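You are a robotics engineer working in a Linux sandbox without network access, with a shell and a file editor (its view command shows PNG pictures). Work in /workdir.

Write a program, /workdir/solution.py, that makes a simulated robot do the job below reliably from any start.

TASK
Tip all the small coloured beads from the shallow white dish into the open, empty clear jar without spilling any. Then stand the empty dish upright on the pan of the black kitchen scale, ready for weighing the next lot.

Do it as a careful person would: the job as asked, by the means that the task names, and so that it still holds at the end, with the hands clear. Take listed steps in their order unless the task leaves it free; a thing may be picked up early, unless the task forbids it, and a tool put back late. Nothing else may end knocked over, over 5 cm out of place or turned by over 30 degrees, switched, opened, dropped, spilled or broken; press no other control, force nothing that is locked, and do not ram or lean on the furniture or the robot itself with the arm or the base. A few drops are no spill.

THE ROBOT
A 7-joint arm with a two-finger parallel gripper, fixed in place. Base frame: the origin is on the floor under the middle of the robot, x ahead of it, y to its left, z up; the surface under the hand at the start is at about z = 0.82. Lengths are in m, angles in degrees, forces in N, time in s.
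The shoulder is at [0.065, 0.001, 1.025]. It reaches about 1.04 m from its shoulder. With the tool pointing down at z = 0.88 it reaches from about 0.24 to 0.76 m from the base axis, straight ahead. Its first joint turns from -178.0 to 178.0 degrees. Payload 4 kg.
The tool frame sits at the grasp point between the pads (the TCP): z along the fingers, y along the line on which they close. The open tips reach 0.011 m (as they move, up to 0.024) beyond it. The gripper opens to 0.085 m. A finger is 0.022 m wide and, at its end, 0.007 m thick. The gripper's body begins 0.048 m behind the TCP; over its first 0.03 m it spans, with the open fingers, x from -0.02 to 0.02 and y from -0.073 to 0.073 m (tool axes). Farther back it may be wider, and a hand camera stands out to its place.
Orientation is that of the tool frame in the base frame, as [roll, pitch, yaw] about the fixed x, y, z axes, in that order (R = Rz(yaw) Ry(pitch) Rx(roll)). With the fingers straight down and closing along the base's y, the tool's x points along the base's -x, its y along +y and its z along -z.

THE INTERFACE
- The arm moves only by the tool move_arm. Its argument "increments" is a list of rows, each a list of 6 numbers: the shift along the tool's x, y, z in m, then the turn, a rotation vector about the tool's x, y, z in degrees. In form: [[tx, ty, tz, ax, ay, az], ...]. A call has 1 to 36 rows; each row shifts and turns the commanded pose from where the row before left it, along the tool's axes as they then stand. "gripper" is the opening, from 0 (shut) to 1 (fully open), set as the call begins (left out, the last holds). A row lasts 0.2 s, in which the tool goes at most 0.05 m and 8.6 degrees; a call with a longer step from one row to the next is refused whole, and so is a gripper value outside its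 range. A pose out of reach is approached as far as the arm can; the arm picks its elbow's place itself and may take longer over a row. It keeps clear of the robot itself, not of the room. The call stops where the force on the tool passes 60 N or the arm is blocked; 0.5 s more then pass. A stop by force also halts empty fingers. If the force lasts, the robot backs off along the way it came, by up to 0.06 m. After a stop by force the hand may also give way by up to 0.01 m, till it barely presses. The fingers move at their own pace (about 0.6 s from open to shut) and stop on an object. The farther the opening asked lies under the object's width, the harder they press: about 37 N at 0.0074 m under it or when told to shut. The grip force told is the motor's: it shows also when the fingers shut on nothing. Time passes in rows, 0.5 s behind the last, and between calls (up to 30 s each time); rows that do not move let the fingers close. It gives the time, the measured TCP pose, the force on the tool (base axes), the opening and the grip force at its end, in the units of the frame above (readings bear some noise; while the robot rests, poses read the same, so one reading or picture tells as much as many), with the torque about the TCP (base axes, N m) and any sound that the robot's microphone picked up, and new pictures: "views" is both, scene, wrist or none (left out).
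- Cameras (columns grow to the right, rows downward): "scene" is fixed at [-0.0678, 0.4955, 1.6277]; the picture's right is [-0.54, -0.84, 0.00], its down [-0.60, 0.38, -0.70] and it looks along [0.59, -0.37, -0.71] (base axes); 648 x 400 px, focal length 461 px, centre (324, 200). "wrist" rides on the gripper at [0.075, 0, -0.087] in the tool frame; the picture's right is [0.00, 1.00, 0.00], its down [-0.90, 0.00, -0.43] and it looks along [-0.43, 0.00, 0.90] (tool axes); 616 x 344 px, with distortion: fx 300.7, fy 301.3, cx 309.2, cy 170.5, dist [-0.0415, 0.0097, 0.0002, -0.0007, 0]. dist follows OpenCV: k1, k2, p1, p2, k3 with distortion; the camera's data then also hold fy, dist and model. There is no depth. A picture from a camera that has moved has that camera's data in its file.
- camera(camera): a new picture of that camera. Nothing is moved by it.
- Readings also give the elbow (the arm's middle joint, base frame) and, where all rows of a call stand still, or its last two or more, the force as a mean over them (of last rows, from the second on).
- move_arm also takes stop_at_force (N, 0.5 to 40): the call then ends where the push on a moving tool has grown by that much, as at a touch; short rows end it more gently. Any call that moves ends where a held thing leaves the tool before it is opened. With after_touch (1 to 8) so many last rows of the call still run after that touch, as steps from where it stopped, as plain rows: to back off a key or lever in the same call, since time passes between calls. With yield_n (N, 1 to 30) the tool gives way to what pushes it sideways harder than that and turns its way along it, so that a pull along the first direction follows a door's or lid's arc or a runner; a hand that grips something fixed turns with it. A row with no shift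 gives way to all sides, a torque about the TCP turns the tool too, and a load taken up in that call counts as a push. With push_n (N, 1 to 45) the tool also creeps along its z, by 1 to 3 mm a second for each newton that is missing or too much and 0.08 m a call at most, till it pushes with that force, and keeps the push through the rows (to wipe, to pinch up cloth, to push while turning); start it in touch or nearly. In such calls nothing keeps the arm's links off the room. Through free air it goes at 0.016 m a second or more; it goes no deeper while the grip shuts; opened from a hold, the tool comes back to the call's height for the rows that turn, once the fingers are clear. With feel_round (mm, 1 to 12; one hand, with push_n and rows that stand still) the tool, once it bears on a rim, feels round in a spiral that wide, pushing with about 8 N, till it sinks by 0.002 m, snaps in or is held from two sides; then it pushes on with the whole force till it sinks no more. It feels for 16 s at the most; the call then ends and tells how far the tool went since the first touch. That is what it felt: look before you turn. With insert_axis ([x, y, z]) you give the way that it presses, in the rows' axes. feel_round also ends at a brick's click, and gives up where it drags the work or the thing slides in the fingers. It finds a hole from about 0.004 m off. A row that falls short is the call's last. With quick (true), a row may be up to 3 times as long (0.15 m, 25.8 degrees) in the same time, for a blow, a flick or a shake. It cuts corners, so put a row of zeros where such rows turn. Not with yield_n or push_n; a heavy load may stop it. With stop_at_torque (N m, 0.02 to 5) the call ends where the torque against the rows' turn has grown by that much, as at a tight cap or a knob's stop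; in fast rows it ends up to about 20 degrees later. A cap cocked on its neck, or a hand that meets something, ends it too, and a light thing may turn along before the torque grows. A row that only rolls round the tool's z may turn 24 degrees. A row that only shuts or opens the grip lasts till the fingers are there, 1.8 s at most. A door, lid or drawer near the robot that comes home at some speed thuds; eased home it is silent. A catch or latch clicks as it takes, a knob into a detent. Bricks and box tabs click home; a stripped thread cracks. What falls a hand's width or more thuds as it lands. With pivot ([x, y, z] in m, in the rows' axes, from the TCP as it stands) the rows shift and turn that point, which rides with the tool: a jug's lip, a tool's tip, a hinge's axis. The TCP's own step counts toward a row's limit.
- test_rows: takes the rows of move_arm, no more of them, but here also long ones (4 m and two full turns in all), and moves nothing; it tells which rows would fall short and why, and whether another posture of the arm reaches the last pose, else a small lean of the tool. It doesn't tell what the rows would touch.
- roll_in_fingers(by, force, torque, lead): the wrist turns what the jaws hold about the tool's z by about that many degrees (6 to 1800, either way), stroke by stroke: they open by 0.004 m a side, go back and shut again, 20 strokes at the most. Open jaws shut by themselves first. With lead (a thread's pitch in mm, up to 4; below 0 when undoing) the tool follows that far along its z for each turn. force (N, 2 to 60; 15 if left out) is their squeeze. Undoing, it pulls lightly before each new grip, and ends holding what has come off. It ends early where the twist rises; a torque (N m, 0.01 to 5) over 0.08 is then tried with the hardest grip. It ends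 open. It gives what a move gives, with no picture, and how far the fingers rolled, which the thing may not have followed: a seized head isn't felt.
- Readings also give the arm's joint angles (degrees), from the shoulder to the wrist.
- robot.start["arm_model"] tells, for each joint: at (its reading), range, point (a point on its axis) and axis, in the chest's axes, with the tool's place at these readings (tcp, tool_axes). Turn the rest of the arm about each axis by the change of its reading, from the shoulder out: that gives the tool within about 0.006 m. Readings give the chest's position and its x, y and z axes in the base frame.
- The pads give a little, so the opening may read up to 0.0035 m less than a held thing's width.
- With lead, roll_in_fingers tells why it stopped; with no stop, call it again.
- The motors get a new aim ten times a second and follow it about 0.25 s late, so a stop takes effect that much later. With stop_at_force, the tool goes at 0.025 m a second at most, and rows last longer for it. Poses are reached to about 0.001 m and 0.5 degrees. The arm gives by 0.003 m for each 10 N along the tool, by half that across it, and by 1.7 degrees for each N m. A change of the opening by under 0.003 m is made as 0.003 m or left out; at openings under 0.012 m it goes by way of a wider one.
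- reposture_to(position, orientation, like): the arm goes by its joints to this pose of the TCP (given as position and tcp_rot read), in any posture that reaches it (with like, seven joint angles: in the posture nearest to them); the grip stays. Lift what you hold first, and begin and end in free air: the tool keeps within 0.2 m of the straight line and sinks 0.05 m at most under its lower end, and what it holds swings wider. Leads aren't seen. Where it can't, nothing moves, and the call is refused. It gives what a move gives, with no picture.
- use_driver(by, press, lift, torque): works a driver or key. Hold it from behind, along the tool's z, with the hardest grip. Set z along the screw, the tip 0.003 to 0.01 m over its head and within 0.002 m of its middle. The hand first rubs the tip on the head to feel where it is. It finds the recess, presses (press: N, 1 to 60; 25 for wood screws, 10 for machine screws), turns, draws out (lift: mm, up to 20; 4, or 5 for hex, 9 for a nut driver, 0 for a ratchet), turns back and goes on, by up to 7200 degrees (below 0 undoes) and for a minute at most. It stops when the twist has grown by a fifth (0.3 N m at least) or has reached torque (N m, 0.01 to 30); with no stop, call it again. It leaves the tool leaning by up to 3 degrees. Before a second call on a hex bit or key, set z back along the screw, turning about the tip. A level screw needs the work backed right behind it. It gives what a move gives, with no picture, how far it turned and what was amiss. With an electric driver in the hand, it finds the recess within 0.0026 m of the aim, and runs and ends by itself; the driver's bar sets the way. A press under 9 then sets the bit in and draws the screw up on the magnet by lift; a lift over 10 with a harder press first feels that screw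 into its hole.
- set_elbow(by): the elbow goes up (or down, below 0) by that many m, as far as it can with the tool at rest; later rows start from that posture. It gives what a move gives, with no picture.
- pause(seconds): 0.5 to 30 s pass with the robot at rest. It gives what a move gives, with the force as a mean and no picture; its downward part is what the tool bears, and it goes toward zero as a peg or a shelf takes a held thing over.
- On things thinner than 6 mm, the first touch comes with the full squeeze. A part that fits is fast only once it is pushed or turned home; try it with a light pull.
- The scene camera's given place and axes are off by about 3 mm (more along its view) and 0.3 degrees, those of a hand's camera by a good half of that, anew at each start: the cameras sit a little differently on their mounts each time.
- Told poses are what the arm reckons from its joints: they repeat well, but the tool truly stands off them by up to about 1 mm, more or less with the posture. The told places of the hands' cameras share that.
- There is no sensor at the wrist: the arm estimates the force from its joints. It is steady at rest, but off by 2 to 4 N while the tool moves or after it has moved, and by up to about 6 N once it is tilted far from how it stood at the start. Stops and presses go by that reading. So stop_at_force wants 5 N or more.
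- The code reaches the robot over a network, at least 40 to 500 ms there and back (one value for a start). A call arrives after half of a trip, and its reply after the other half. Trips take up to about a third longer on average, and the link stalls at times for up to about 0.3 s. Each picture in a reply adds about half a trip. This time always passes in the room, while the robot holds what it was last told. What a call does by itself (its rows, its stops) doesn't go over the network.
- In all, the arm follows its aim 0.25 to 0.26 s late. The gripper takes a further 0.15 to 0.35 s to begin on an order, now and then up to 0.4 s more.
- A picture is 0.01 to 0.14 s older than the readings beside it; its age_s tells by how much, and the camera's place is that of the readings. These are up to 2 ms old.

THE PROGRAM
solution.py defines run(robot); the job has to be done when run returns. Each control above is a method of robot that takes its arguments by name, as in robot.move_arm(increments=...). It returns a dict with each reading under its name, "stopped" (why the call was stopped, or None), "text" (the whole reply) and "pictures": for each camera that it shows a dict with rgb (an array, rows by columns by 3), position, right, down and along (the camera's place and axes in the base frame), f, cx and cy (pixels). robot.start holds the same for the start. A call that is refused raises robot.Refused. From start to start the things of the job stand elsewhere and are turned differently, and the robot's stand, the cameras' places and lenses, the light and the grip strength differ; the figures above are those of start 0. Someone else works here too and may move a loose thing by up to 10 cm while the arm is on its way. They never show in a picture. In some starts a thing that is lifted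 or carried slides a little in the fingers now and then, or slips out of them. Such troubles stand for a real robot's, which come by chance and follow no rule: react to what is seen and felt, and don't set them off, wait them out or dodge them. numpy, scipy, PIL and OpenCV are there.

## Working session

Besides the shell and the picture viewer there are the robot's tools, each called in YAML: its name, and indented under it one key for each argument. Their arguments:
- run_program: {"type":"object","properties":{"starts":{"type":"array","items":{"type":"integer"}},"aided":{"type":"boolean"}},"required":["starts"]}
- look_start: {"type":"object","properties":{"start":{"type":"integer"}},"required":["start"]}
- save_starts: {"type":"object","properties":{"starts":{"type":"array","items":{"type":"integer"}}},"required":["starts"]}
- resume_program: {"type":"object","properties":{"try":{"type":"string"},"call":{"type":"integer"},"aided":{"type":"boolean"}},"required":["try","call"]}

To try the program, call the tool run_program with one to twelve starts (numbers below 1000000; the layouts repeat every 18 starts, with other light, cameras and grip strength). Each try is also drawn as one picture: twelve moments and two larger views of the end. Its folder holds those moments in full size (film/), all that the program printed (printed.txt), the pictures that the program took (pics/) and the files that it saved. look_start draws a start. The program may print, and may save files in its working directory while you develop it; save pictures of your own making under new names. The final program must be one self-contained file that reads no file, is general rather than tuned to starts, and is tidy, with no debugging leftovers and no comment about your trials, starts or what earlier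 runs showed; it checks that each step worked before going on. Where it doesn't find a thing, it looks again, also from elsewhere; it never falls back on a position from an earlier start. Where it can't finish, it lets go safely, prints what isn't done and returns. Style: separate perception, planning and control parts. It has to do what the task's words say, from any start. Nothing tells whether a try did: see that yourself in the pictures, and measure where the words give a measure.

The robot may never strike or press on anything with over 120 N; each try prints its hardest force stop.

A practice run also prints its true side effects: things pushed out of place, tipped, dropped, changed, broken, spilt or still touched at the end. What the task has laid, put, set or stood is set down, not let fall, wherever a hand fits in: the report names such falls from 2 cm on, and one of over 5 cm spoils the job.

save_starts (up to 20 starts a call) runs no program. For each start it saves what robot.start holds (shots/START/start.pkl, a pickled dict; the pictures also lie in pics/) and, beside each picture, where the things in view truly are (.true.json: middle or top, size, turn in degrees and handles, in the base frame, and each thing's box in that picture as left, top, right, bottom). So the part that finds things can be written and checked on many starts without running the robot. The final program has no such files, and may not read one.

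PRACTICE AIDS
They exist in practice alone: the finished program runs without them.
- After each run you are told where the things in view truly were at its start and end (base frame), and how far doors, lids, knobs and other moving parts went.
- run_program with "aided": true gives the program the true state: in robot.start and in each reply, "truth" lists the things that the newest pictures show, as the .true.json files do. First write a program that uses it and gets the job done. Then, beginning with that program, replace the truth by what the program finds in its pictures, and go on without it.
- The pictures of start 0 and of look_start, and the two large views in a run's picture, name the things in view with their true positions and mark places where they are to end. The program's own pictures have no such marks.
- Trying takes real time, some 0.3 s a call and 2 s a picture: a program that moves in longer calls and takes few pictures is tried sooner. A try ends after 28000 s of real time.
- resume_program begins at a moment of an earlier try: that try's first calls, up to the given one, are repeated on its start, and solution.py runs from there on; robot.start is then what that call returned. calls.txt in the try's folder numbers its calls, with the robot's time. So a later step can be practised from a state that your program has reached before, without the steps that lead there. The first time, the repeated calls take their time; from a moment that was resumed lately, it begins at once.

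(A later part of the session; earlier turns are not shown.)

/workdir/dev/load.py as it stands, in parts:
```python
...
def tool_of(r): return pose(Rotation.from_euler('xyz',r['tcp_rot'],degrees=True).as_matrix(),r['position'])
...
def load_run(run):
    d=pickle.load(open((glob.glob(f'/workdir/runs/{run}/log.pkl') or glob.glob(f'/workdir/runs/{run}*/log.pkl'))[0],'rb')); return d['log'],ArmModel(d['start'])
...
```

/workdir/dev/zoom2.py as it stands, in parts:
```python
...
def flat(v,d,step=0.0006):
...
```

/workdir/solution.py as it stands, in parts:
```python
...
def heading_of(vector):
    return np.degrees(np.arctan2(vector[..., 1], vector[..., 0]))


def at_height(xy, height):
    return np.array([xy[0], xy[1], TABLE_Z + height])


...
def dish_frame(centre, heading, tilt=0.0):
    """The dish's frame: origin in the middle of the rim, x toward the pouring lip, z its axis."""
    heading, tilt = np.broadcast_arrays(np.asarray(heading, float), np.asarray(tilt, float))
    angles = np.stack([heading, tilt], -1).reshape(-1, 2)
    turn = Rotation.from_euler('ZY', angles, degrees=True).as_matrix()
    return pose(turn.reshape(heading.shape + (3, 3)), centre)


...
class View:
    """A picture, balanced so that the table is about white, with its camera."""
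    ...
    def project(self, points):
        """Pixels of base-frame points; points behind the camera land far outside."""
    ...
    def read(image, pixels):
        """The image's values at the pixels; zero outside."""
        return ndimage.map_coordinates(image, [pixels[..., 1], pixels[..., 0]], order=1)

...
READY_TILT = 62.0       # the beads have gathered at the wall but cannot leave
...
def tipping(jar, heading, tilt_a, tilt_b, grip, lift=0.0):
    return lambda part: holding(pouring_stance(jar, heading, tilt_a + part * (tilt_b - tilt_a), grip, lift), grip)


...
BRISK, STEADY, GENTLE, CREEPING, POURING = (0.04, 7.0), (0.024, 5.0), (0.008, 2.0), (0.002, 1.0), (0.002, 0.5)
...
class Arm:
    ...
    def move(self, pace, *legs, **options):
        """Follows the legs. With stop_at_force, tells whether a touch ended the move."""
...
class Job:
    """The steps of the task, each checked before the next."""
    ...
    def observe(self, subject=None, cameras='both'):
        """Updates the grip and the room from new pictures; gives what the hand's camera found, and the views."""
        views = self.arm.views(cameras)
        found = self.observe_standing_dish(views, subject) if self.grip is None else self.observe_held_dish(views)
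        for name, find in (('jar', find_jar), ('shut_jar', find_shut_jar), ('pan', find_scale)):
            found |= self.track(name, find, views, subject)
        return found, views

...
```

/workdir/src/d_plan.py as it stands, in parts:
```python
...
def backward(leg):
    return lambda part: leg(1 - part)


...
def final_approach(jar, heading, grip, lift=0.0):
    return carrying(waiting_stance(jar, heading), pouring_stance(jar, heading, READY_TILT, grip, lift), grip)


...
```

```bash
cd /workdir && cat src/f_job.py src/z_log.py dev/heap.py
```

```text
# =============================================================== the job

APPROACH_OPENING = 0.030
PINCH_OPENINGS = (0.0012, 0.011)   # what the fingers read with the wall between them
LEAST_DEPTH = 0.011                # of the pads on the wall, for a pour
TOUCH_FORCE = 6.0
POUR_STOPS = (72, 82, 90, 96, 102, 108, 114, 121, 129, 138, FULL_TILT)   # tilts at which the aim is checked
DOUBT = {'dish': 0.008, 'jar': 0.008, 'shut_jar': 0.02, 'pan': 0.015}    # of a thing seen in passing
ATTEMPTS, MAX_POURS, ROUNDS = 4, 3, 8


class Job:
    """The steps of the task, each checked before the next."""

    def __init__(self, robot):
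        self.arm, self.room = Arm(robot), Room()
        self.middle = None              # of the working area
        self.grip = self.seat = None    # while the dish is held
        self.surveyed = self.emptied = self.on_pan = False
        self.pours = 0

    # ----------------------------------------------------------- looking

    def observe(self, subject=None, cameras='both'):
        """Updates the grip and the room from new pictures; gives what the hand's camera found, and the views."""
        views = self.arm.views(cameras)
        found = self.observe_standing_dish(views, subject) if self.grip is None else self.observe_held_dish(views)
        for name, find in (('jar', find_jar), ('shut_jar', find_shut_jar), ('pan', find_scale)):
            found |= self.track(name, find, views, subject)
        return found, views

    def track(self, name, find, views, subject):
        """The subject is measured anew. Other things, seen less well, change only if they have clearly moved."""
        last = getattr(self.room, name)
        near, half = (self.middle, 0.6) if last is None else (last, 0.14)
        for camera in sorted(views, reverse=True):
            place = find(views[camera], near, half) if views[camera].steepness(at_height(near, 0.06)) > 30 else None
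            if place is not None:
                doubt = 0.03 if camera == 'scene' else 0.0 if name == subject else DOUBT[name]
                if last is None or np.linalg.norm(place - last) > doubt:
                    setattr(self.room, name, place)
                return {name} if camera == 'wrist' else set()
        return set()

    def observe_standing_dish(self, views, subject):
        """Finds the dish on the table or on the scale and looks at the beads in it; then masks it."""
        room = self.room

        def find(view, near, half):
            for height in (DISH_HEIGHT, DISH_HEIGHT + SCALE_HEIGHT):
                place = find_dish(view, near, half, height)
                if place is not None and room.rim_height(place) == height:
                    return place

        found = self.track('dish', find, views, subject)
        if room.dish is None:
            return found
        centre = room.standing(room.dish, 0.0)[:3]
        if subject in found:
            room.heap = find_heap(views['wrist'], centre)
        return found | self.look_into_dish(views, pose(position=centre))

    def observe_held_dish(self, views):
        """Measures how the dish sits in the fingers and looks for beads in it; then masks it."""
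        self.require_hold()
        seat = find_seat(views['wrist'], self.arm.tool, side_of(self.grip), self.seat)
        if seat is not None:
            self.seat, self.grip = seat, regripped(self.grip, seat)
        found = set() if seat is None else {'grip'}
        return found | self.look_into_dish(views, self.arm.tool @ np.linalg.inv(self.grip))

    @staticmethod
    def look_into_dish(views, dish):
        found = {'beads'} if beads_in(views['wrist'], dish) else set()
        for view in views.values():
            view.hide(carried(dish, 1.03 * dish_outline(32)))
        return found

    def look_at(self, place, distance, subject=None):
        arm = self.arm
        options = plan_look(arm.model, self.room, arm.tool, arm.joints, at_height(place, 0.04), distance)
        arm.go(BRISK, arm.first_feasible(options, 'look from above'))
        return self.observe(subject)

    def locate(self, name, distance):
        """Finds a thing with the empty hand's camera: from close by, else from elsewhere over the table."""
        aside = 0.22 * level(heading_of(self.middle) + 90)[:2]
        for spot in (self.middle, self.middle + aside, self.middle - aside, None):
            if getattr(self.room, name) is not None:
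                found, views = self.look_at(getattr(self.room, name), distance, name)
                if name in found:
                    return found, views
                setattr(self.room, name, None)
            if spot is not None:
                self.look_at(spot, 0.42)
        raise Trouble(f'the {name} is nowhere to be seen')

    def survey(self):
        """Takes a handy posture over the table and finds the things and the walls."""
        if self.middle is None:
            scene = View(self.arm.robot.start['pictures']['scene'])
            aim = (scene.origin + scene.axes[2] * (TABLE_Z - scene.origin[2]) / scene.axes[2, 2])[:2]
            seen = [find(scene, aim, 0.6) for find in (find_jar, find_dish, find_scale)]
            self.middle = 0.53 * unit(np.mean([place[:2] for place in seen if place is not None] or [aim], 0))
        self.arm.take_posture(looking_at(at_height(self.middle, 0), 0.5, 0.0, 75.0),
                              (heading_of(self.middle), 0, 0, 90, 0, 60, 0))
        self.room = Room()
        found, views = self.observe()
        views = list(views.values())
        self.map_surroundings(views)
        for name in ('pan', 'jar'):
            if name not in found:
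                views.append(self.locate(name, 0.42)[1]['wrist'])
                self.map_surroundings(views)
        self.surveyed = True

    def map_surroundings(self, views):
        room = self.room
        room.bottle = find_bottle(views, self.middle, 0.7)
        things = [at[:2] for at in (room.dish, room.jar, room.pan, room.shut_jar, room.bottle) if at is not None]
        room.walls = find_table_edges(views, things or [self.middle])

    def inspect_dish(self):
        """Looks down into the standing dish: is it empty, and on the pan?"""
        found = self.locate('dish', 0.30)[0]
        self.emptied = self.pours > 0 and 'beads' not in found
        self.on_pan = np.linalg.norm(self.room.dish - self.room.pan) < 0.025

    def moved_since(self, earlier, names):
        pairs = [(getattr(earlier, name), getattr(self.room, name)) for name in names]
        return any(np.linalg.norm(a - b) > 0.015 for a, b in pairs if a is not None and b is not None)

    # ------------------------------------------------------------ taking

    def require_hold(self):
        if not PINCH_OPENINGS[0] < self.arm.opening < PINCH_OPENINGS[1]:
            self.grip = None
            raise Trouble('the dish is not between the fingers')

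    def pick(self):
        """Pinches the dish's wall and lifts the dish level."""
        arm, room = self.arm, self.room
        options = plan_pick(arm.model, room, arm.tool, arm.joints, self.must_pour())
        grip, heading = arm.first_feasible(options, 'take the dish')
        planned = replace(room)

        def legs():
            return approach_legs(holding(room.standing(room.dish, heading), grip))

        for pace, part, opening in ((BRISK, 0.0, MAX_OPENING), (STEADY, 1.0, APPROACH_OPENING)):
            arm.go(pace, legs()[0](part), gripper=opening / MAX_OPENING)
            if 'dish' not in self.observe()[0] or self.moved_since(planned, ('dish', 'jar', 'shut_jar')):
                raise Trouble('things are not where they were')
        if arm.move(GENTLE, legs()[1], stop_at_force=TOUCH_FORCE):
            raise Trouble('the fingers met something on their way to the wall')
        arm.set_opening(0.0)
        self.grip, self.seat, self.on_pan = grip, SEAT, False
        for height, pace in ((room.rim_height(room.dish) + 0.012, GENTLE), (CARRY_HEIGHT, STEADY)):
            self.require_hold()
            self.hold_level(room.dish, height, pace)
            if 'grip' not in self.observe(cameras='wrist')[0]:
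                raise Trouble('the dish is not seen in the hand')

    def hold_level(self, spot, height, pace):
        start = stance_of(self.arm.aim, self.grip)
        self.arm.move(pace, carrying(start, stance(at_height(spot, height), start[3]), self.grip))

    # ----------------------------------------------------------- pouring

    def must_pour(self):
        return not self.emptied and self.pours < MAX_POURS

    def pour(self):
        """Empties the dish into the jar, and starts anew if the jar has moved or beads stay behind."""
        arm, room = self.arm, self.room
        for _ in range(ATTEMPTS):
            options = plan_pour(arm.model, room, arm.aim, arm.joints, self.grip)
            self.grip, start, heading = arm.first_feasible(options, 'pour')
            planned = replace(room)
            arm.move(STEADY, *legs_to_jar(start, room.jar, heading, self.grip))
            self.observe('jar')
            if self.seat[0] < LEAST_DEPTH:
                raise Trouble('the dish has slid too far in the fingers')
            if not self.moved_since(planned, ('jar', 'shut_jar')):
                self.pours += self.tip(heading)
            found = self.observe()[0]
            self.emptied = self.pours > 0 and 'beads' not in found
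            if not self.must_pour():
                return
        raise Trouble('the jar is not seen under the dish')

    def tip(self, heading):
        """Tips the dish slowly about its lip over the jar and rights it again; tells whether it went all the way."""
        arm, room = self.arm, self.room
        jar, tilt, planned = room.jar, READY_TILT, replace(room)
        arm.move(STEADY, final_approach(jar, heading, self.grip))
        try:
            for stop in POUR_STOPS:
                found = self.observe('jar', 'both')[0]
                if self.moved_since(planned, ('jar',)) or tilt < 90 and not {'jar', 'grip'} <= found:
                    return False
                jar = room.jar
                arm.move(POURING if 80 < stop < 140 else CREEPING, tipping(jar, heading, tilt, stop, self.grip))
                tilt = stop
            return True
        finally:
            self.require_hold()
            tilt = stance_of(arm.aim, self.grip)[4]
            arm.move(STEADY, tipping(jar, heading, tilt, READY_TILT, self.grip, lift=0.01),
                     backward(final_approach(jar, heading, self.grip, lift=0.01)))

    # ------------------------------------------------------ setting down

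    def set_down(self, name):
        """Stands the dish by touch on the pan or at its own former place, and draws the hand away."""
        arm, room = self.arm, self.room
        for _ in range(ATTEMPTS):
            arm.go(STEADY, shifted(arm.aim, max(TABLE_Z + CARRY_HEIGHT - stance_of(arm.aim, self.grip)[2], 0) * UP))
            spot, start, planned = getattr(room, name), stance_of(arm.aim, self.grip), replace(room)
            heading = arm.first_feasible(plan_set_down(arm.model, room, arm.joints, start, self.grip, spot),
                                         'set the dish down')
            arm.move(STEADY, carrying(start, stance(at_height(spot, CARRY_HEIGHT), heading), self.grip))
            self.observe()
            if not self.moved_since(planned, ('pan',)):
                self.hold_level(spot, room.rim_height(spot) + 0.03, STEADY)
                self.observe()
            if not self.moved_since(planned, ('pan',)):
                break
        else:
            raise Trouble('the scale does not stay where it was seen')
        self.hold_level(spot, room.rim_height(spot) + 0.009, GENTLE)
        if not arm.go(CREEPING, shifted(arm.aim, -0.02 * UP), stop_at_force=TOUCH_FORCE):
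            raise Trouble('the dish found nothing to stand on')
        room.dish, self.grip = spot, None
        arm.set_opening(APPROACH_OPENING)
        down, close_in = approach_legs(arm.aim)
        arm.move(GENTLE, backward(close_in))
        arm.move(STEADY, backward(down), gripper=1.0)

    # --------------------------------------------------------- the whole

    def advance(self):
        """Looks what is left to do and does it; tells whether nothing was left."""
        if self.grip is None:
            if not self.surveyed:
                self.survey()
            self.inspect_dish()
            if self.on_pan and not self.must_pour():
                return True
            self.pick()
        if self.must_pour():
            self.pour()
        self.set_down('pan')
        return False

    def recover(self):
        """Stands a held dish down again and raises the open hand, so that the job can be taken up afresh."""
        arm = self.arm
        for name in ('dish', 'pan'):
            with suppress(Trouble):
                if self.grip is not None:
                    self.require_hold()
                    self.set_down(name)
        if self.grip is None:
            self.surveyed = False
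            with suppress(Trouble):
                if PINCH_OPENINGS[0] < arm.opening < APPROACH_OPENING - 0.005:
                    arm.set_opening(APPROACH_OPENING)
                place = arm.aim[:3, 3]
                if place[2] < TABLE_Z + CARRY_HEIGHT:
                    arm.go(GENTLE, shifted(arm.aim, 0.04 * UP))
                    arm.go(STEADY, shifted(arm.aim, 0.08 * UP), gripper=1.0)
                high = at_height(place * min(1, 0.5 / np.linalg.norm(place[:2])), 0.33)
                arm.go(STEADY, pose(arm.aim[:3, :3], high), gripper=1.0)


def run(robot):
    job = Job(robot)
    for _ in range(ROUNDS):
        try:
            if job.advance():
                break
        except (Trouble, robot.Refused) as trouble:
            print(f'Trouble: {trouble}.')
            job.recover()
    for done, what in ((job.emptied, 'emptying the dish into the jar'), (job.on_pan, 'standing the dish on the pan')):
        print(f'{"Done" if done else "Not done"}: {what}.')


import pickle, traceback, sys as _sys
_run = run
_lines = []
def _say(*a): _lines.append(' '.join(map(str, a)))
class _Spy:
    def __init__(s, robot):
        s._r = robot; s.start = robot.start; s.Refused = robot.Refused; s.log = []; s.last = robot.start; s.n = 0; s.truth = {}
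    def __getattr__(s, name):
        f = getattr(s._r, name)
        def g(**kw):
            r = f(**kw); s.n += 1
            if name != 'test_rows': s.last = r
            elif 'would fall short' in r: _say('  test_rows:', r['text'][:200].replace('\n', ' '))
            if r.get('stopped') or 'out of reach' in r.get('text', ''):
                _say('  call', s.n, 't', r.get('t'), _sys._getframe(2).f_code.co_name, r.get('stopped'), r['position'], r['opening'], r['contact_force'], 'SHORT' * ('out of reach' in r['text']))
            if 'sound' in r.get('text', '') : _say('  call', s.n, [l for l in r['text'].split('\n') if 'sound' in l])
            return r
        return g
_observe = Job.observe
def _obs(self, *a, **k):
    spy = self.arm.robot; g0 = self.grip; r0 = replace(self.room)
    try:
        out = _observe(self, *a, **k)
    finally:
        r = spy.last
        spy.log.append(dict(reply=r, grip=self.grip if self.grip is not None else None, seat=self.seat, room=r0, call=spy.n, by=_sys._getframe(1).f_code.co_name))
    tr = {}
    for x in r.get('truth', []) or []: tr.setdefault(x['name'], x)
    s = '%2d c%d t%.0f %s' % (len(spy.log) - 1, spy.n, r['t'], _sys._getframe(1).f_code.co_name)
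    for n, tn in (('dish', 'sorting dish'), ('jar', 'bead jar'), ('pan', 'kitchen scale pan')):
        p = getattr(self.room, n)
        if n == 'dish' and self.grip is not None: continue
        s += ' ' + (n.upper() if n in out[0] else n)
        if p is None: s += '=None'
        elif tn in tr: s += '(%.1f,%.1f)' % tuple(1000 * (p[:2] - np.array(tr[tn].get('centre', tr[tn].get('top')))[:2]))
        elif getattr(r0, n) is not None: s += '[%.1f,%.1f]' % tuple(1000 * (p - getattr(r0, n))[:2])
    if self.room.shut_jar is not None and (r0.shut_jar is None or np.linalg.norm(r0.shut_jar - self.room.shut_jar) > 0.012): s += ' shut(%.3f,%.3f)' % tuple(self.room.shut_jar)
    if self.grip is not None:
        d = self.arm.tool @ np.linalg.inv(self.grip); tilt = np.degrees(np.arccos(np.clip(d[2, 2], -1, 1)))
        s += ' %s tilt %.1f dg(%.1f,%.1f) op %.1f' % ('GRIP' if 'grip' in out[0] else 'nogrip', tilt, 1000 * gap_between(np.linalg.inv(g0), np.linalg.inv(self.grip))[0], gap_between(g0, self.grip)[1], 1000 * r['opening'])
        if 'sorting dish' in tr:
            s += ' err(%.1f,%.1f,%.1f;%.1f)' % (*(1000 * (d[:3, 3] - 0.0195 * d[:3, 2] - tr['sorting dish']['centre'])), tilt - tr['sorting dish'].get('tilt', 0))
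        s += ' seat(%.0f,%.0f)' % (1000 * self.seat[0], self.seat[1])
    if 'beads' in out[0]: s += ' beads'
    _say(s)
    return out
Job.observe = _obs
_ff = Arm.first_feasible
def _first(self, options, purpose):
    c = _ff(self, options, purpose)
    if 'look' not in purpose:
        o = [o for o in options if o.choice is c][0]
        what = '' if 'set' in purpose else 'side %d b %.0f' % (side_of(c[0]), heading_of(c[0][:3, 3]))
        if purpose == 'pour' and _jobs[0].room.heap is not None: what += ' mis %.0f' % wrapped(c[1][3] - _jobs[0].room.heap)
        _say('  plan', purpose, what, 'h %.0f' % (c if 'set' in purpose else c[-1]), 'merit %.2f' % o.merit, 'n', len(options), np.round(o.joints).astype(int), 'from', np.round(self.joints).astype(int))
    return c
Arm.first_feasible = _first
_jobs = []
_init = Job.__init__
def _newjob(self, robot):
    _init(self, robot); _jobs.append(self)
Job.__init__ = _newjob
_recover = Job.recover
def _rec(self):
    _say('  RECOVER', repr(_sys.exc_info()[1])); _recover(self)
Job.recover = _rec
def run(robot):
    spy = _Spy(robot)
    try:
        _run(spy)
        _jobs[0].look_at(_jobs[0].room.jar, 0.27)
    except Exception: traceback.print_exc(file=_sys.stdout)
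    open('trace.txt', 'w').write('\n'.join(_lines) + '\n')
    for e in spy.log:
        e['reply'] = dict(e['reply']); e['room'] = dict(e['room'].__dict__)
    pickle.dump(dict(log=spy.log, start={k: v for k, v in robot.start.items()}), open('log.pkl', 'wb'))
exec(open('/workdir/dev/zoom2.py').read().split("if __name__")[0])
# per run: heap at rest, during the tipping, and the last look into the jar
rows=[]
for run in sys.argv[1:]:
    L,M=load_run(run); row=[]; tips=[i for i,e in enumerate(L) if e['by']=='tip']
    if not tips: continue
    for want in (62,82,96,102,108,114,121):
        def tl(i): e=L[i]; return np.degrees(np.arccos((tool_of(e['reply'])@np.linalg.inv(e['grip']))[2,2]))
        i=min(tips[:12],key=lambda i:abs(tl(i)-want)); e=L[i]; r=e['reply']; v=View(r['pictures']['wrist']); d=tool_of(r)@np.linalg.inv(e['grip'])
        d=dish_frame(d[:3,3],heading_of(d[:3,2]),tl(i))
        im=flat(v,d)[:110,50:190].copy(); cv2.putText(im,'%.0f'%tl(i),(2,106),0,0.4,(0,255,255),1); row.append(cv2.resize(im,None,fx=1.3,fy=1.3))
    H=row[0].shape[0]; e=L[-1]; r=e['reply']; j=e['room']['jar']
    for cam,half in (('wrist',0.045),('wrist',0.13),('scene',0.075)):
        v=View(r['pictures'][cam]); p=v.project(at_height(j,0.03)); k=half*v.focal[0]/np.linalg.norm(v.origin-at_height(j,0.03))
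        g=np.linspace(-k,k,H).astype(np.float32); X,Y=np.meshgrid(g+np.float32(p[0]),g+np.float32(p[1]))
        row.append(np.clip(cv2.remap(v.rgb[...,::-1].astype(np.float32),X,Y,cv2.INTER_CUBIC)*200,0,255).astype(np.uint8))
    im=np.hstack(row); cv2.putText(im,run,(2,12),0,0.45,(0,0,255),1); rows.append(im)
cv2.imwrite('/workdir/m.png',np.vstack(rows))
```

```bash
cd /workdir && sed -i 's/^WANT = .*/WANT = 180.0/' src/d_plan.py && cat src/[a-z]_*.py > solution.py && python -c "import solution" && ls runs
```

```text
002_start0
003_start1
004_start1
005_start1
006_start6
007_start0
008_start0
009_start2
009_start3
009_start4
009_start5
009_start6
009_start7
011_start1
011_start11
011_start13
011_start6
011_start8
011_start9
```

run_program:
  starts: [0,1,6,11,13,5]
  aided: true

```text
start 0: the program ran to its end; ended at 177 s after 61 calls; force stops 0; side effects: none; picture: runs/012_start0/film.png
truly, at the start (base frame, m): sorting dish middle [0.371, 0.343, 0.841], turned 115.0 degrees; bead jar middle [0.555, 0.284, 0.869], turned -128.0 degrees; kitchen scale pan top [0.637, 0.072, 0.838], turned -45.0 degrees; kitchen scale tare button middle [0.602, -0.041, 0.839], slid to -0.0 (shut 0.0, open 0.002); kitchen scale middle [0.624, 0.059, 0.829], turned -45.0 degrees
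truly, at the end (base frame, m): sorting dish middle [0.635, 0.069, 0.859], turned 123.0 degrees; bead jar middle [0.555, 0.284, 0.869], turned -128.0 degrees; kitchen scale pan top [0.637, 0.072, 0.838], turned -45.0 degrees; jar lid middle [0.657, 0.304, 0.827], turned -45.0 degrees; jar lid middle [0.454, 0.497, 0.914], turned -45.0 degrees; bead jar middle [0.454, 0.497, 0.869], turned -45.0 degrees; kitchen scale middle [0.624, 0.059, 0.829], turned -45.0 degrees; top craft chest drawer middle [0.531, 0.107, 0.696], slid to 0.0 (shut 0.0, open 0.373); kitchen scale tare button middle [0.602, -0.041, 0.839], slid to -0.0 (shut 0.0, open 0.002); spray bottle trigger middle [0.872, 0.033, 1.045], turned to -0.0 degrees (shut 0.0, open 20.0)
truly, parts that move: kitchen scale tare button slides from 0 (shut) to 2 (open) mm: -0 at the start, -0 to -0 on the way, -0 at the end; top craft chest drawer slides from 0 (shut) to 373 (open) mm: 0 at the start, 0 to 0 on the way, 0 at the end; spray bottle trigger turns from 0 (shut) to 20 (open) degrees: -0 at the start, -0 to -0 on the way, -0 at the end; second craft chest drawer slides from 0 (shut) to 373 (open) mm: 0 at the start, 0 to 0 on the way, 0 at the end
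Done: emptying the dish into the jar.
Done: standing the dish on the pan.

start 1: the program ran to its end; ended at 154 s after 61 calls; force stops 0; side effects: none; picture: runs/012_start1/film.png
truly, at the start (base frame, m): sorting dish middle [0.364, 0.475, 0.841], turned 39.0 degrees; bead jar middle [0.35, 0.267, 0.869], turned 179.0 degrees; kitchen scale pan top [0.642, 0.147, 0.838], turned -45.0 degrees; jar lid middle [0.459, 0.573, 0.914], turned -45.0 degrees; jar lid middle [0.622, 0.34, 0.827], turned -45.0 degrees; kitchen scale middle [0.629, 0.135, 0.829], turned -45.0 degrees; bead jar middle [0.459, 0.573, 0.869], turned -45.0 degrees
truly, at the end (base frame, m): sorting dish middle [0.642, 0.146, 0.859], turned 18.0 degrees; bead jar middle [0.35, 0.267, 0.869], turned 179.0 degrees; kitchen scale pan top [0.642, 0.147, 0.838], turned -45.0 degrees; jar lid middle [0.622, 0.34, 0.827], turned -45.0 degrees; jar lid middle [0.459, 0.573, 0.914], turned -45.0 degrees; kitchen scale middle [0.629, 0.135, 0.829], turned -45.0 degrees; top craft chest drawer middle [0.496, 0.143, 0.696], slid to 0.0 (shut 0.0, open 0.373); bead jar middle [0.459, 0.573, 0.869], turned -45.0 degrees
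truly, parts that move: top craft chest drawer slides from 0 (shut) to 373 (open) mm: 0 at the start, 0 to 0 on the way, 0 at the end; kitchen scale tare button slides from 0 (shut) to 2 (open) mm: -0 at the start, -0 to -0 on the way, -0 at the end; spray bottle trigger turns from 0 (shut) to 20 (open) degrees: -0 at the start, -0 to -0 on the way, -0 at the end; second craft chest drawer slides from 0 (shut) to 373 (open) mm: 0 at the start, 0 to 0 on the way, 0 at the end
Done: emptying the dish into the jar.
Done: standing the dish on the pan.

start 6: the program ran to its end; ended at 148 s after 61 calls; force stops 0; side effects: none; picture: runs/012_start6/film.png
truly, at the start (base frame, m): sorting dish middle [0.346, 0.293, 0.841], turned 61.0 degrees; bead jar middle [0.523, 0.426, 0.869], turned 35.0 degrees; kitchen scale pan top [0.663, 0.168, 0.838], turned -45.0 degrees
truly, at the end (base frame, m): sorting dish middle [0.662, 0.168, 0.859], turned 34.0 degrees; bead jar middle [0.523, 0.426, 0.869], turned 35.0 degrees; kitchen scale pan top [0.663, 0.168, 0.838], turned -45.0 degrees; jar lid middle [0.481, 0.594, 0.914], turned -45.0 degrees; bead jar middle [0.481, 0.594, 0.869], turned -45.0 degrees; jar lid middle [0.658, 0.375, 0.827], turned -45.0 degrees; kitchen scale middle [0.651, 0.156, 0.829], turned -45.0 degrees; top craft chest drawer middle [0.532, 0.178, 0.696], slid to 0.0 (shut 0.0, open 0.373)
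truly, parts that move: top craft chest drawer slides from 0 (shut) to 373 (open) mm: 0 at the start, 0 to 0 on the way, 0 at the end; kitchen scale tare button slides from 0 (shut) to 2 (open) mm: -0 at the start, -0 to -0 on the way, -0 at the end; second craft chest drawer slides from 0 (shut) to 373 (open) mm: 0 at the start, 0 to 0 on the way, 0 at the end; spray bottle trigger turns from 0 (shut) to 20 (open) degrees: -0 at the start, -0 to -0 on the way, -0 at the end
Done: emptying the dish into the jar.
Done: standing the dish on the pan.

start 11: the program ran to its end; ended at 144 s after 61 calls; force stops 0; side effects: none; picture: runs/012_start11/film.png
truly, at the start (base frame, m): sorting dish middle [0.467, 0.015, 0.841], turned -9.0 degrees; bead jar middle [0.621, -0.061, 0.869], turned -179.0 degrees; kitchen scale pan top [0.448, -0.365, 0.838], turned -90.0 degrees; kitchen scale tare button middle [0.344, -0.42, 0.839], slid to -0.0 (shut 0.0, open 0.002); kitchen scale middle [0.43, -0.365, 0.829], turned -90.0 degrees
truly, at the end (base frame, m): sorting dish middle [0.445, -0.362, 0.859], turned -47.0 degrees; bead jar middle [0.621, -0.061, 0.869], turned -179.0 degrees; kitchen scale pan top [0.448, -0.365, 0.838], turned -90.0 degrees; jar lid middle [0.62, 0.065, 0.914], turned -90.0 degrees; bead jar middle [0.62, 0.065, 0.869], turned -90.0 degrees; jar lid middle [0.68, -0.15, 0.827], turned -90.0 degrees; kitchen scale middle [0.43, -0.365, 0.829], turned -90.0 degrees
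truly, parts that move: kitchen scale tare button slides from 0 (shut) to 2 (open) mm: -0 at the start, -0 to -0 on the way, -0 at the end
Done: emptying the dish into the jar.
Done: standing the dish on the pan.

start 13: the program ran to its end; ended at 157 s after 61 calls; force stops 0; side effects: none; picture: runs/012_start13/film.png
truly, at the start (base frame, m): sorting dish middle [0.271, 0.346, 0.841], turned 69.0 degrees; bead jar middle [0.31, 0.195, 0.869], turned 124.0 degrees; kitchen scale pan top [0.566, 0.072, 0.838], turned -45.0 degrees; kitchen scale middle [0.554, 0.059, 0.829], turned -45.0 degrees; kitchen scale tare button middle [0.532, -0.041, 0.839], slid to -0.0 (shut 0.0, open 0.002); jar lid middle [0.384, 0.497, 0.914], turned -45.0 degrees
truly, at the end (base frame, m): sorting dish middle [0.562, 0.07, 0.859], turned -1.0 degrees; bead jar middle [0.31, 0.195, 0.869], turned 124.0 degrees; kitchen scale pan top [0.566, 0.072, 0.838], turned -45.0 degrees; jar lid middle [0.384, 0.497, 0.914], turned -45.0 degrees; bead jar middle [0.384, 0.497, 0.869], turned -45.0 degrees; kitchen scale middle [0.554, 0.059, 0.829], turned -45.0 degrees; kitchen scale tare button middle [0.532, -0.041, 0.839], slid to -0.0 (shut 0.0, open 0.002); top craft chest drawer middle [0.531, 0.178, 0.696], slid to 0.0 (shut 0.0, open 0.373)
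truly, parts that move: kitchen scale tare button slides from 0 (shut) to 2 (open) mm: -0 at the start, -0 to -0 on the way, -0 at the end; top craft chest drawer slides from 0 (shut) to 373 (open) mm: 0 at the start, 0 to 0 on the way, 0 at the end; spray bottle trigger turns from 0 (shut) to 20 (open) degrees: -0 at the start, -0 to -0 on the way, -0 at the end
Done: emptying the dish into the jar.
Done: standing the dish on the pan.

start 5: the program ran to its end; ended at 154 s after 62 calls; force stops 0; side effects: none; picture: runs/012_start5/film.png
truly, at the start (base frame, m): sorting dish middle [0.278, 0.359, 0.841], turned 112.0 degrees; bead jar middle [0.423, 0.224, 0.869], turned -130.0 degrees; kitchen scale pan top [0.643, 0.219, 0.838], turned -45.0 degrees; kitchen scale tare button middle [0.609, 0.107, 0.839], slid to -0.0 (shut 0.0, open 0.002); kitchen scale middle [0.631, 0.207, 0.829], turned -45.0 degrees
truly, at the end (base frame, m): sorting dish middle [0.643, 0.22, 0.859], turned -146.0 degrees; bead jar middle [0.423, 0.224, 0.869], turned -130.0 degrees; kitchen scale pan top [0.643, 0.219, 0.838], turned -45.0 degrees; kitchen scale tare button middle [0.609, 0.107, 0.839], slid to -0.0 (shut 0.0, open 0.002); kitchen scale middle [0.631, 0.207, 0.829], turned -45.0 degrees; jar lid middle [0.622, 0.41, 0.827], turned -45.0 degrees; sponge middle [0.686, -0.049, 0.836]; spray bottle trigger middle [0.837, 0.139, 1.045], turned to -0.0 degrees (shut 0.0, open 20.0)
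truly, parts that move: kitchen scale tare button slides from 0 (shut) to 2 (open) mm: -0 at the start, -0 to -0 on the way, -0 at the end; top craft chest drawer slides from 0 (shut) to 373 (open) mm: 0 at the start, 0 to 0 on the way, 0 at the end; spray bottle trigger turns from 0 (shut) to 20 (open) degrees: -0 at the start, -0 to -0 on the way, -0 at the end
Done: emptying the dish into the jar.
Done: standing the dish on the pan.
```

```bash
cd /workdir && grep -h "plan pour" runs/012_start*/trace.txt; python dev/heap.py runs/012_start0 runs/012_start1 runs/012_start6 runs/012_start11 runs/012_start13 runs/012_start5
```

```text
  plan pour side 1 b 121 mis 160 h -106 merit 1.88 n 35 [-29  66 -28 102 -87  83  18] from [ 74  14  -7 116  62  49 -77]
  plan pour side 1 b 141 mis 176 h -57 merit 2.20 n 15 [-19  62 -15 104 -66 103  24] from [ 87  49  16  54  32  86 -73]
  plan pour side 1 b 141 mis -171 h -112 merit 1.95 n 12 [-76  89 -68  81 -40  62 -10] from [ 18  26 -27 101  55  80 -96]
  plan pour side 1 b 122 mis -178 h -81 merit 2.43 n 25 [-35  61 -13 116 -56  96  22] from [ 74  28 -28  99  55  84 -99]
  plan pour side 1 b 101 mis 154 h -97 merit 1.86 n 38 [-32  65 -25 100 -63  94  -4] from [ 82  30 -12  91  47  83 -94]
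  plan pour side 1 b 141 mis 164 h -57 merit 2.14 n 30 [-10  84 -50  58 -55  82 -14] from [ 72  22 -13 104  52  72 -93]Traceback (most recent call last):
  File "/workdir/dev/heap.py", line 5, in <module>
    L,M=load_run(run); row=[]; tips=[i for i,e in enumerate(L) if e['by']=='tip']
        ~~~~~~~~^^^^^
  File "<string>", line 24, in load_run
IndexError: list index out of range
```

View /workdir/m.png

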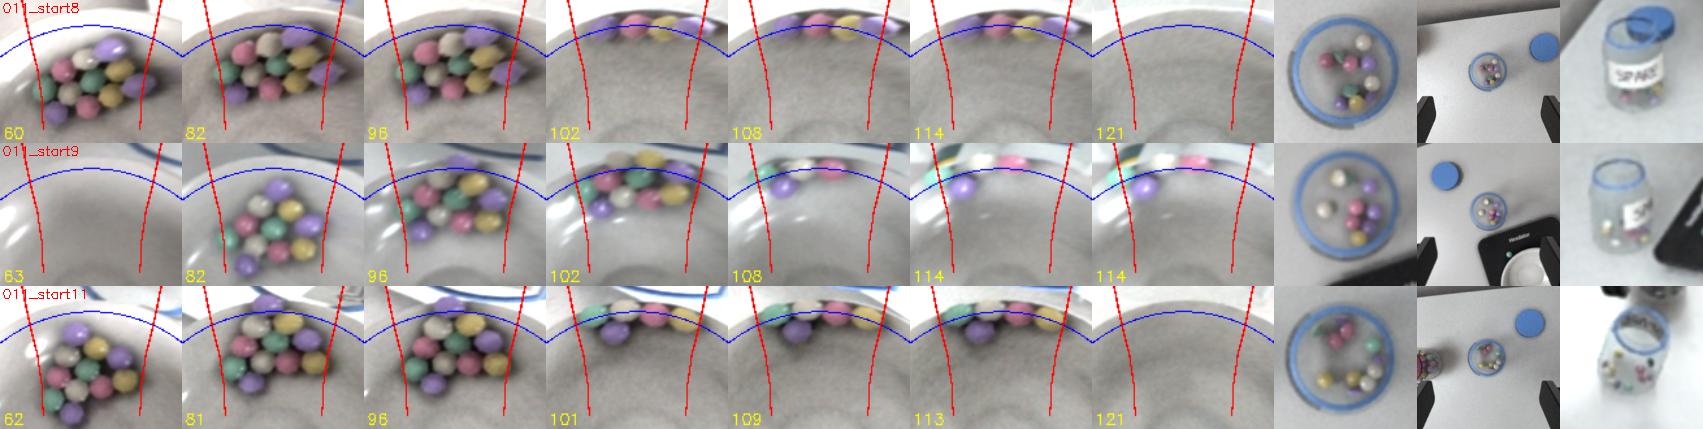

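```bash
cd /workdir && cat dev/zoom2.py dev/load.py; cat runs/012_start0/trace.txt
```

```text
exec(open('/workdir/dev/load.py').read())
# dish seen along its axis (orthographic remap on the bead surface), lip to the top
PROF=np.array([[0,0.031],[0.02,0.031],[0.028,0.029],[0.040,0.023],[0.048,0.013],[0.053,0.0],[0.059,-0.016]])
arc=np.r_[0,np.cumsum(np.linalg.norm(np.diff(PROF,axis=0),axis=1))]
def flat(v,d,step=0.0006):
    t=np.arange(-0.072,0.072,step); X,Y=np.meshgrid(0.008-t[:int(len(t)*0.72)],-t,indexing='ij'); s=np.hypot(X,Y)+1e-9
    r=np.interp(s,arc,PROF[:,0]); z=np.interp(s,arc,PROF[:,1]); P=np.stack([X/s*r,Y/s*r,-z],-1)
    px=v.project(carried(d,P.reshape(-1,3))).reshape(*X.shape,2).astype(np.float32)
    im=cv2.remap(v.rgb[...,::-1].astype(np.float32),px[...,0],px[...,1],cv2.INTER_LINEAR)
    im=np.clip(im/np.percentile(im,60)*170,0,255).astype(np.uint8).copy()
    im[(np.abs(s-arc[5])<step/2)]=(255,0,0)
    for yy in (-0.022,0.022): im[(np.abs(P[...,1]-yy)<step/2)&(X>0.02)]=(0,0,255)
    return im
if __name__=='__main__':
  ims=[]
  for run in sys.argv[2:]:
    L,M=load_run(run); seat=SEAT; row=[]; g=L[7]['grip']; b=heading_of(g[:3,3]+0.01*g[:3,2])*side_of(g)
    for i in map(int,sys.argv[1].split(',')):
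        if i>=len(L): row.append(np.zeros_like(row[0])); continue
        e=L[i]; r=e['reply']; tool=tool_of(r); side=side_of(g)
        v=View(r['pictures']['wrist']); v.hide_fingers(tool,r['opening'])
        if e['grip'] is None: d=tool_of(L[4]['reply'])@np.linalg.inv(with_lip(wall_grip(side),b)); d[2,3]-=0.012
        else: seat=find_seat(v,tool,side,seat); d=tool@np.linalg.inv(with_lip(wall_grip(side,seat),b))
        im=flat(v,d); cv2.putText(im,'%.0f'%np.degrees(np.arccos(d[2,2])),(2,14),0,0.5,(0,255,255),1); row.append(im)
    ims.append(np.hstack(row))
  cv2.imwrite('m.png',np.vstack(ims))
import pickle,json,glob,sys,time
import numpy as np
src=''.join(open(f).read() for f in sorted(glob.glob('/workdir/src/[a-y]_*.py')))
exec(compile(src,'sol','exec'))
np.set_printoptions(precision=3,suppress=True,linewidth=170)
def tool_of(r): return pose(Rotation.from_euler('xyz',r['tcp_rot'],degrees=True).as_matrix(),r['position'])
def mkviews(r,model):
    out={}
    for n,p in r['pictures'].items():
        v=View(p)
        if n=='wrist': v.hide_fingers(tool_of(r),r['opening'])
        else:
            c,rad=model.balls(np.array([r['joint angles']]))
            for a,b in zip(c[0],rad): v.hide_ball(a,b+0.005)
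        out[n]=v
    return out
def true_things(s):
    t={}
    for c in ('scene','wrist'):
        for x in json.load(open(f'/workdir/shots/{s}/pics/000_{c}.true.json'))['things']:
            t.setdefault(x['name'],np.array(x.get('centre',x.get('top')))[:2])
    return t
def load_run(run):
    d=pickle.load(open((glob.glob(f'/workdir/runs/{run}/log.pkl') or glob.glob(f'/workdir/runs/{run}*/log.pkl'))[0],'rb')); return d['log'],ArmModel(d['start'])
def truth_of(r):
    tr={}
    for x in r.get('truth',[]) or []: tr.setdefault(x['name'],x)
    return tr
 0 c2 t11 survey DISH(-1.0,0.2) JAR(0.3,2.4) PAN(-4.2,-0.4) shut(0.453,0.498) beads
 1 c5 t17 look_at DISH(-0.4,0.8) JAR(0.3,2.4) PAN[0.0,0.0] beads
  plan take the dish side 1 b 6 h 128 merit 4.61 n 18 [ 67  14 -15 116  64  51 -79] from [ 38   1 -12 110   5  43 -11]
 2 c8 t24 pick DISH(-0.4,0.8) JAR(0.3,2.4) pan(-4.2,-0.4) beads
 3 c10 t29 pick DISH(-0.4,0.8) jar(0.3,2.4) pan(-4.2,-0.4)
 4 c14 t37 pick jar(0.3,2.4) pan(-4.2,-0.4) GRIP tilt 0.2 dg(0.1,0.1) op 6.1 err(-2.3,-0.3,-0.8;-0.8) seat(20,40) beads
 5 c16 t41 pick JAR(0.3,2.4) pan(-4.2,-0.4) GRIP tilt 2.8 dg(1.9,3.0) op 4.8 err(-1.9,0.9,0.5;-0.2) seat(19,37) beads
  plan pour side 1 b 121 mis 160 h -106 merit 1.88 n 35 [-29  66 -28 102 -87  83  18] from [ 74  14  -7 116  62  49 -77]
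 6 c19 t52 pour JAR(0.4,0.7) pan(-4.2,-0.4) GRIP tilt 37.1 dg(6.4,10.0) op 4.0 err(-0.1,1.5,1.7;1.1) seat(17,26) beads
 7 c21 t56 tip JAR(0.6,0.3) pan(-4.2,-0.4) GRIP tilt 61.7 dg(1.1,0.5) op 4.0 err(0.1,0.1,1.5;0.7) seat(16,26) beads
 8 c23 t62 tip JAR(0.5,-0.0) pan(-4.2,-0.4) GRIP tilt 69.0 dg(2.1,3.7) op 4.0 err(1.3,-0.4,1.2;1.0) seat(16,22) beads
 9 c25 t70 tip JAR(1.0,-0.1) pan(-4.2,-0.4) GRIP tilt 81.5 dg(0.5,0.5) op 4.0 err(0.6,-0.5,1.6;0.5) seat(16,21) beads
10 c27 t78 tip JAR(0.7,-0.3) pan(-4.2,-0.4) GRIP tilt 90.5 dg(1.5,2.2) op 4.0 err(1.8,-0.4,0.6;1.5) seat(14,23) beads
11 c29 t84 tip JAR(0.7,-0.2) pan(-4.2,-0.4) GRIP tilt 96.0 dg(0.4,0.1) op 4.0 err(1.8,-0.0,0.6;2.0) seat(14,23) beads
12 c31 t90 tip JAR(1.0,-0.4) pan(-4.2,-0.4) GRIP tilt 102.2 dg(0.2,0.5) op 4.0 err(1.1,0.6,0.4;2.2) seat(13,23) beads
13 c33 t96 tip jar(1.0,-0.4) pan(-4.2,-0.4) GRIP tilt 107.3 dg(0.2,0.7) op 4.0 err(1.4,0.0,0.7;1.3) seat(13,23) beads
14 c35 t102 tip jar(1.0,-0.4) pan(-4.2,-0.4) GRIP tilt 114.1 dg(0.2,0.5) op 4.0 err(1.7,0.8,1.0;1.1) seat(13,23) beads
15 c37 t109 tip jar(1.0,-0.4) pan(-4.2,-0.4) GRIP tilt 121.1 dg(0.5,0.1) op 4.0 err(1.8,0.4,1.0;1.1) seat(12,23) beads
16 c39 t116 tip jar(1.0,-0.4) pan(-4.2,-0.4) GRIP tilt 128.8 dg(0.5,0.3) op 4.0 err(1.6,0.2,0.0;1.8) seat(12,23)
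17 c41 t124 tip jar(1.0,-0.4) pan(-4.2,-0.4) GRIP tilt 136.4 dg(1.3,1.7) op 4.0 err(1.4,1.1,0.8;2.4) seat(13,21)
18 c44 t140 pour JAR(1.0,-0.4) pan(-4.2,-0.4) GRIP tilt 37.7 dg(3.6,8.9) op 4.0 err(0.5,0.6,-1.0;1.7) seat(13,11)
  plan set the dish down  h 10 merit 2.45 n 20 [19 21 -5 88 21 54 13] from [ 23  29   8  71 -21  77 -81]
19 c48 t150 set_down jar(1.0,-0.4) PAN(-4.2,-0.4) GRIP tilt 2.4 dg(2.5,2.2) op 4.0 err(-1.9,0.6,1.0;-0.6) seat(12,9)
20 c50 t155 set_down jar(1.0,-0.4) PAN(-4.2,-0.4) GRIP tilt 1.5 dg(0.8,1.4) op 4.0 err(-1.4,2.2,-0.1;0.5) seat(12,8)
  call 52 t 160.1 go stopped in row 9: the force on the tool changed by as much as was asked; the commanded pose now lies on the row's line, as far along as the tool got [0.5863, 0.1127, 0.8908] 0.004 [-0.8, -2.3, -0.8] 
21 c58 t171 look_at DISH(0.1,2.1) JAR(1.0,-0.4) PAN(-4.2,-0.4)
22 c61 t176 look_at DISH(0.1,2.1) JAR(1.0,-0.4) PAN(-4.2,-0.4)
```

```bash
cd /workdir && python dev/heap.py 012_start0 012_start1 012_start6 012_start11 012_start13 012_start5
```

```text
(no output)
```

View /workdir/m.png

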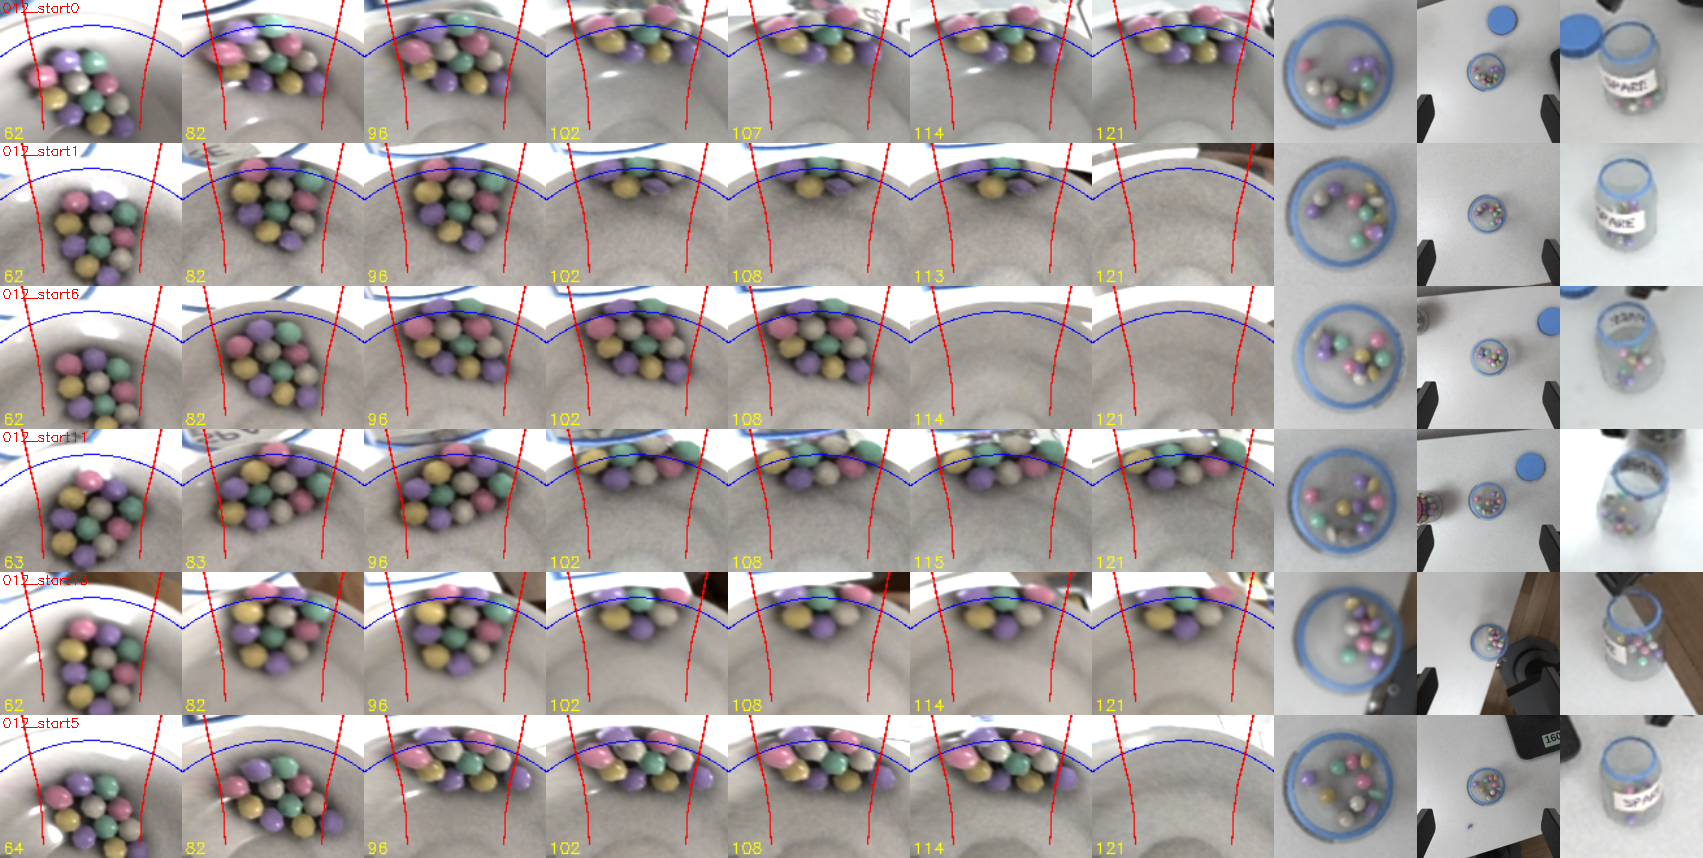

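```bash
cd /workdir && grep -i -c sound runs/012_start5/trace.txt; cat > dev/exp1.py <<'EOF'

def _tip(self, heading):
    arm, room = self.arm, self.room
    jar, tilt = room.jar, READY_TILT
    arm.move(STEADY, final_approach(jar, heading, self.grip))
    def tip():
        self.observe('jar', 'wrist')
    tip()
    for stop in np.arange(65, 130, 2.5):
        arm.move(CREEPING, tipping(jar, heading, tilt, stop, self.grip)); tilt = stop
        tip()
    arm.move(STEADY, tipping(jar, heading, tilt, READY_TILT, self.grip, lift=0.01), backward(final_approach(jar, heading, self.grip, lift=0.01)))
    return True
Job.tip = _tip
EOF
cat > dev/film.py <<'EOF'
exec(open('/workdir/dev/zoom2.py').read().split("if __name__")[0])
# every picture of the tipping, and the last look into the jar
rows=[]; N=14
for run in sys.argv[1:]:
    L,M=load_run(run); row=[]; tips=[i for i,e in enumerate(L) if e['by']=='tip']; last=None
    for i in tips:
        e=L[i]; r=e['reply']; v=View(r['pictures']['wrist']); d=tool_of(r)@np.linalg.inv(e['grip']); tl=np.degrees(np.arccos(d[2,2]))
        d=dish_frame(d[:3,3],heading_of(d[:3,2]),tl)
        im=flat(v,d)[:110,60:180].copy(); cv2.putText(im,'%.0f'%tl,(2,106),0,0.4,(0,255,255),1); row.append(im)
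    H=110; e=L[-1]; r=e['reply']; j=e['room']['jar']
    for cam,half in (('wrist',0.036),('wrist',0.15)):
        v=View(r['pictures'][cam]); p=v.project(at_height(j,0.01)); k=half*v.focal[0]/np.linalg.norm(v.origin-at_height(j,0.01))
        X,Y=np.meshgrid(np.linspace(-k,k,120)*120/110+p[0],np.linspace(-k,k,H)+p[1])
        row.append(np.clip(cv2.remap(v.rgb[...,::-1].astype(np.float32),np.float32(X),np.float32(Y),cv2.INTER_CUBIC)*200,0,255).astype(np.uint8))
    cv2.putText(row[0],run[:3]+run[9:],(2,12),0,0.45,(0,0,255),1)
    while len(row)%N: row.append(np.zeros_like(row[0]))
    rows+=[np.hstack(row[k:k+N]) for k in range(0,len(row),N)]
cv2.imwrite('/workdir/m.png',np.vstack(rows))
EOF
cat src/[a-z]_*.py dev/exp1.py > solution.py
```

```text
0
```

run_program:
  starts: [5,11]

```text
start 5: the program ran to its end; ended at 165 s after 93 calls; force stops 0; side effects: none; picture: runs/013_start5/film.png
truly, at the start (base frame, m): sorting dish middle [0.278, 0.359, 0.841], turned 112.0 degrees; bead jar middle [0.423, 0.224, 0.869], turned -130.0 degrees; kitchen scale pan top [0.643, 0.219, 0.838], turned -45.0 degrees; kitchen scale tare button middle [0.609, 0.107, 0.839], slid to -0.0 (shut 0.0, open 0.002); kitchen scale middle [0.631, 0.207, 0.829], turned -45.0 degrees
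truly, at the end (base frame, m): sorting dish middle [0.642, 0.221, 0.859], turned -155.0 degrees; bead jar middle [0.423, 0.224, 0.869], turned -130.0 degrees; kitchen scale pan top [0.643, 0.219, 0.838], turned -45.0 degrees; kitchen scale tare button middle [0.609, 0.107, 0.839], slid to -0.0 (shut 0.0, open 0.002); kitchen scale middle [0.631, 0.207, 0.829], turned -45.0 degrees; jar lid middle [0.622, 0.41, 0.827], turned -45.0 degrees; sponge middle [0.686, -0.049, 0.836]; spray bottle trigger middle [0.837, 0.139, 1.045], turned to -0.0 degrees (shut 0.0, open 20.0)
truly, parts that move: kitchen scale tare button slides from 0 (shut) to 2 (open) mm: -0 at the start, -0 to -0 on the way, -0 at the end; top craft chest drawer slides from 0 (shut) to 373 (open) mm: 0 at the start, 0 to 0 on the way, 0 at the end; spray bottle trigger turns from 0 (shut) to 20 (open) degrees: -0 at the start, -0 to -0 on the way, -0 at the end
Done: emptying the dish into the jar.
Done: standing the dish on the pan.

start 11: the program ran to its end; ended at 157 s after 92 calls; force stops 0; side effects: none; picture: runs/013_start11/film.png
truly, at the start (base frame, m): sorting dish middle [0.467, 0.015, 0.841], turned -9.0 degrees; bead jar middle [0.621, -0.061, 0.869], turned -179.0 degrees; kitchen scale pan top [0.448, -0.365, 0.838], turned -90.0 degrees; kitchen scale tare button middle [0.344, -0.42, 0.839], slid to -0.0 (shut 0.0, open 0.002); kitchen scale middle [0.43, -0.365, 0.829], turned -90.0 degrees
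truly, at the end (base frame, m): sorting dish middle [0.445, -0.362, 0.859], turned -47.0 degrees; bead jar middle [0.621, -0.061, 0.869], turned -179.0 degrees; kitchen scale pan top [0.448, -0.365, 0.838], turned -90.0 degrees; jar lid middle [0.62, 0.065, 0.914], turned -90.0 degrees; bead jar middle [0.62, 0.065, 0.869], turned -90.0 degrees; jar lid middle [0.68, -0.15, 0.827], turned -90.0 degrees; kitchen scale middle [0.43, -0.365, 0.829], turned -90.0 degrees
truly, parts that move: kitchen scale tare button slides from 0 (shut) to 2 (open) mm: -0 at the start, -0 to -0 on the way, -0 at the end
Done: emptying the dish into the jar.
Done: standing the dish on the pan.
```

```bash
cd /workdir && python dev/film.py 013_start5 013_start11
```

```text
(no output)
```

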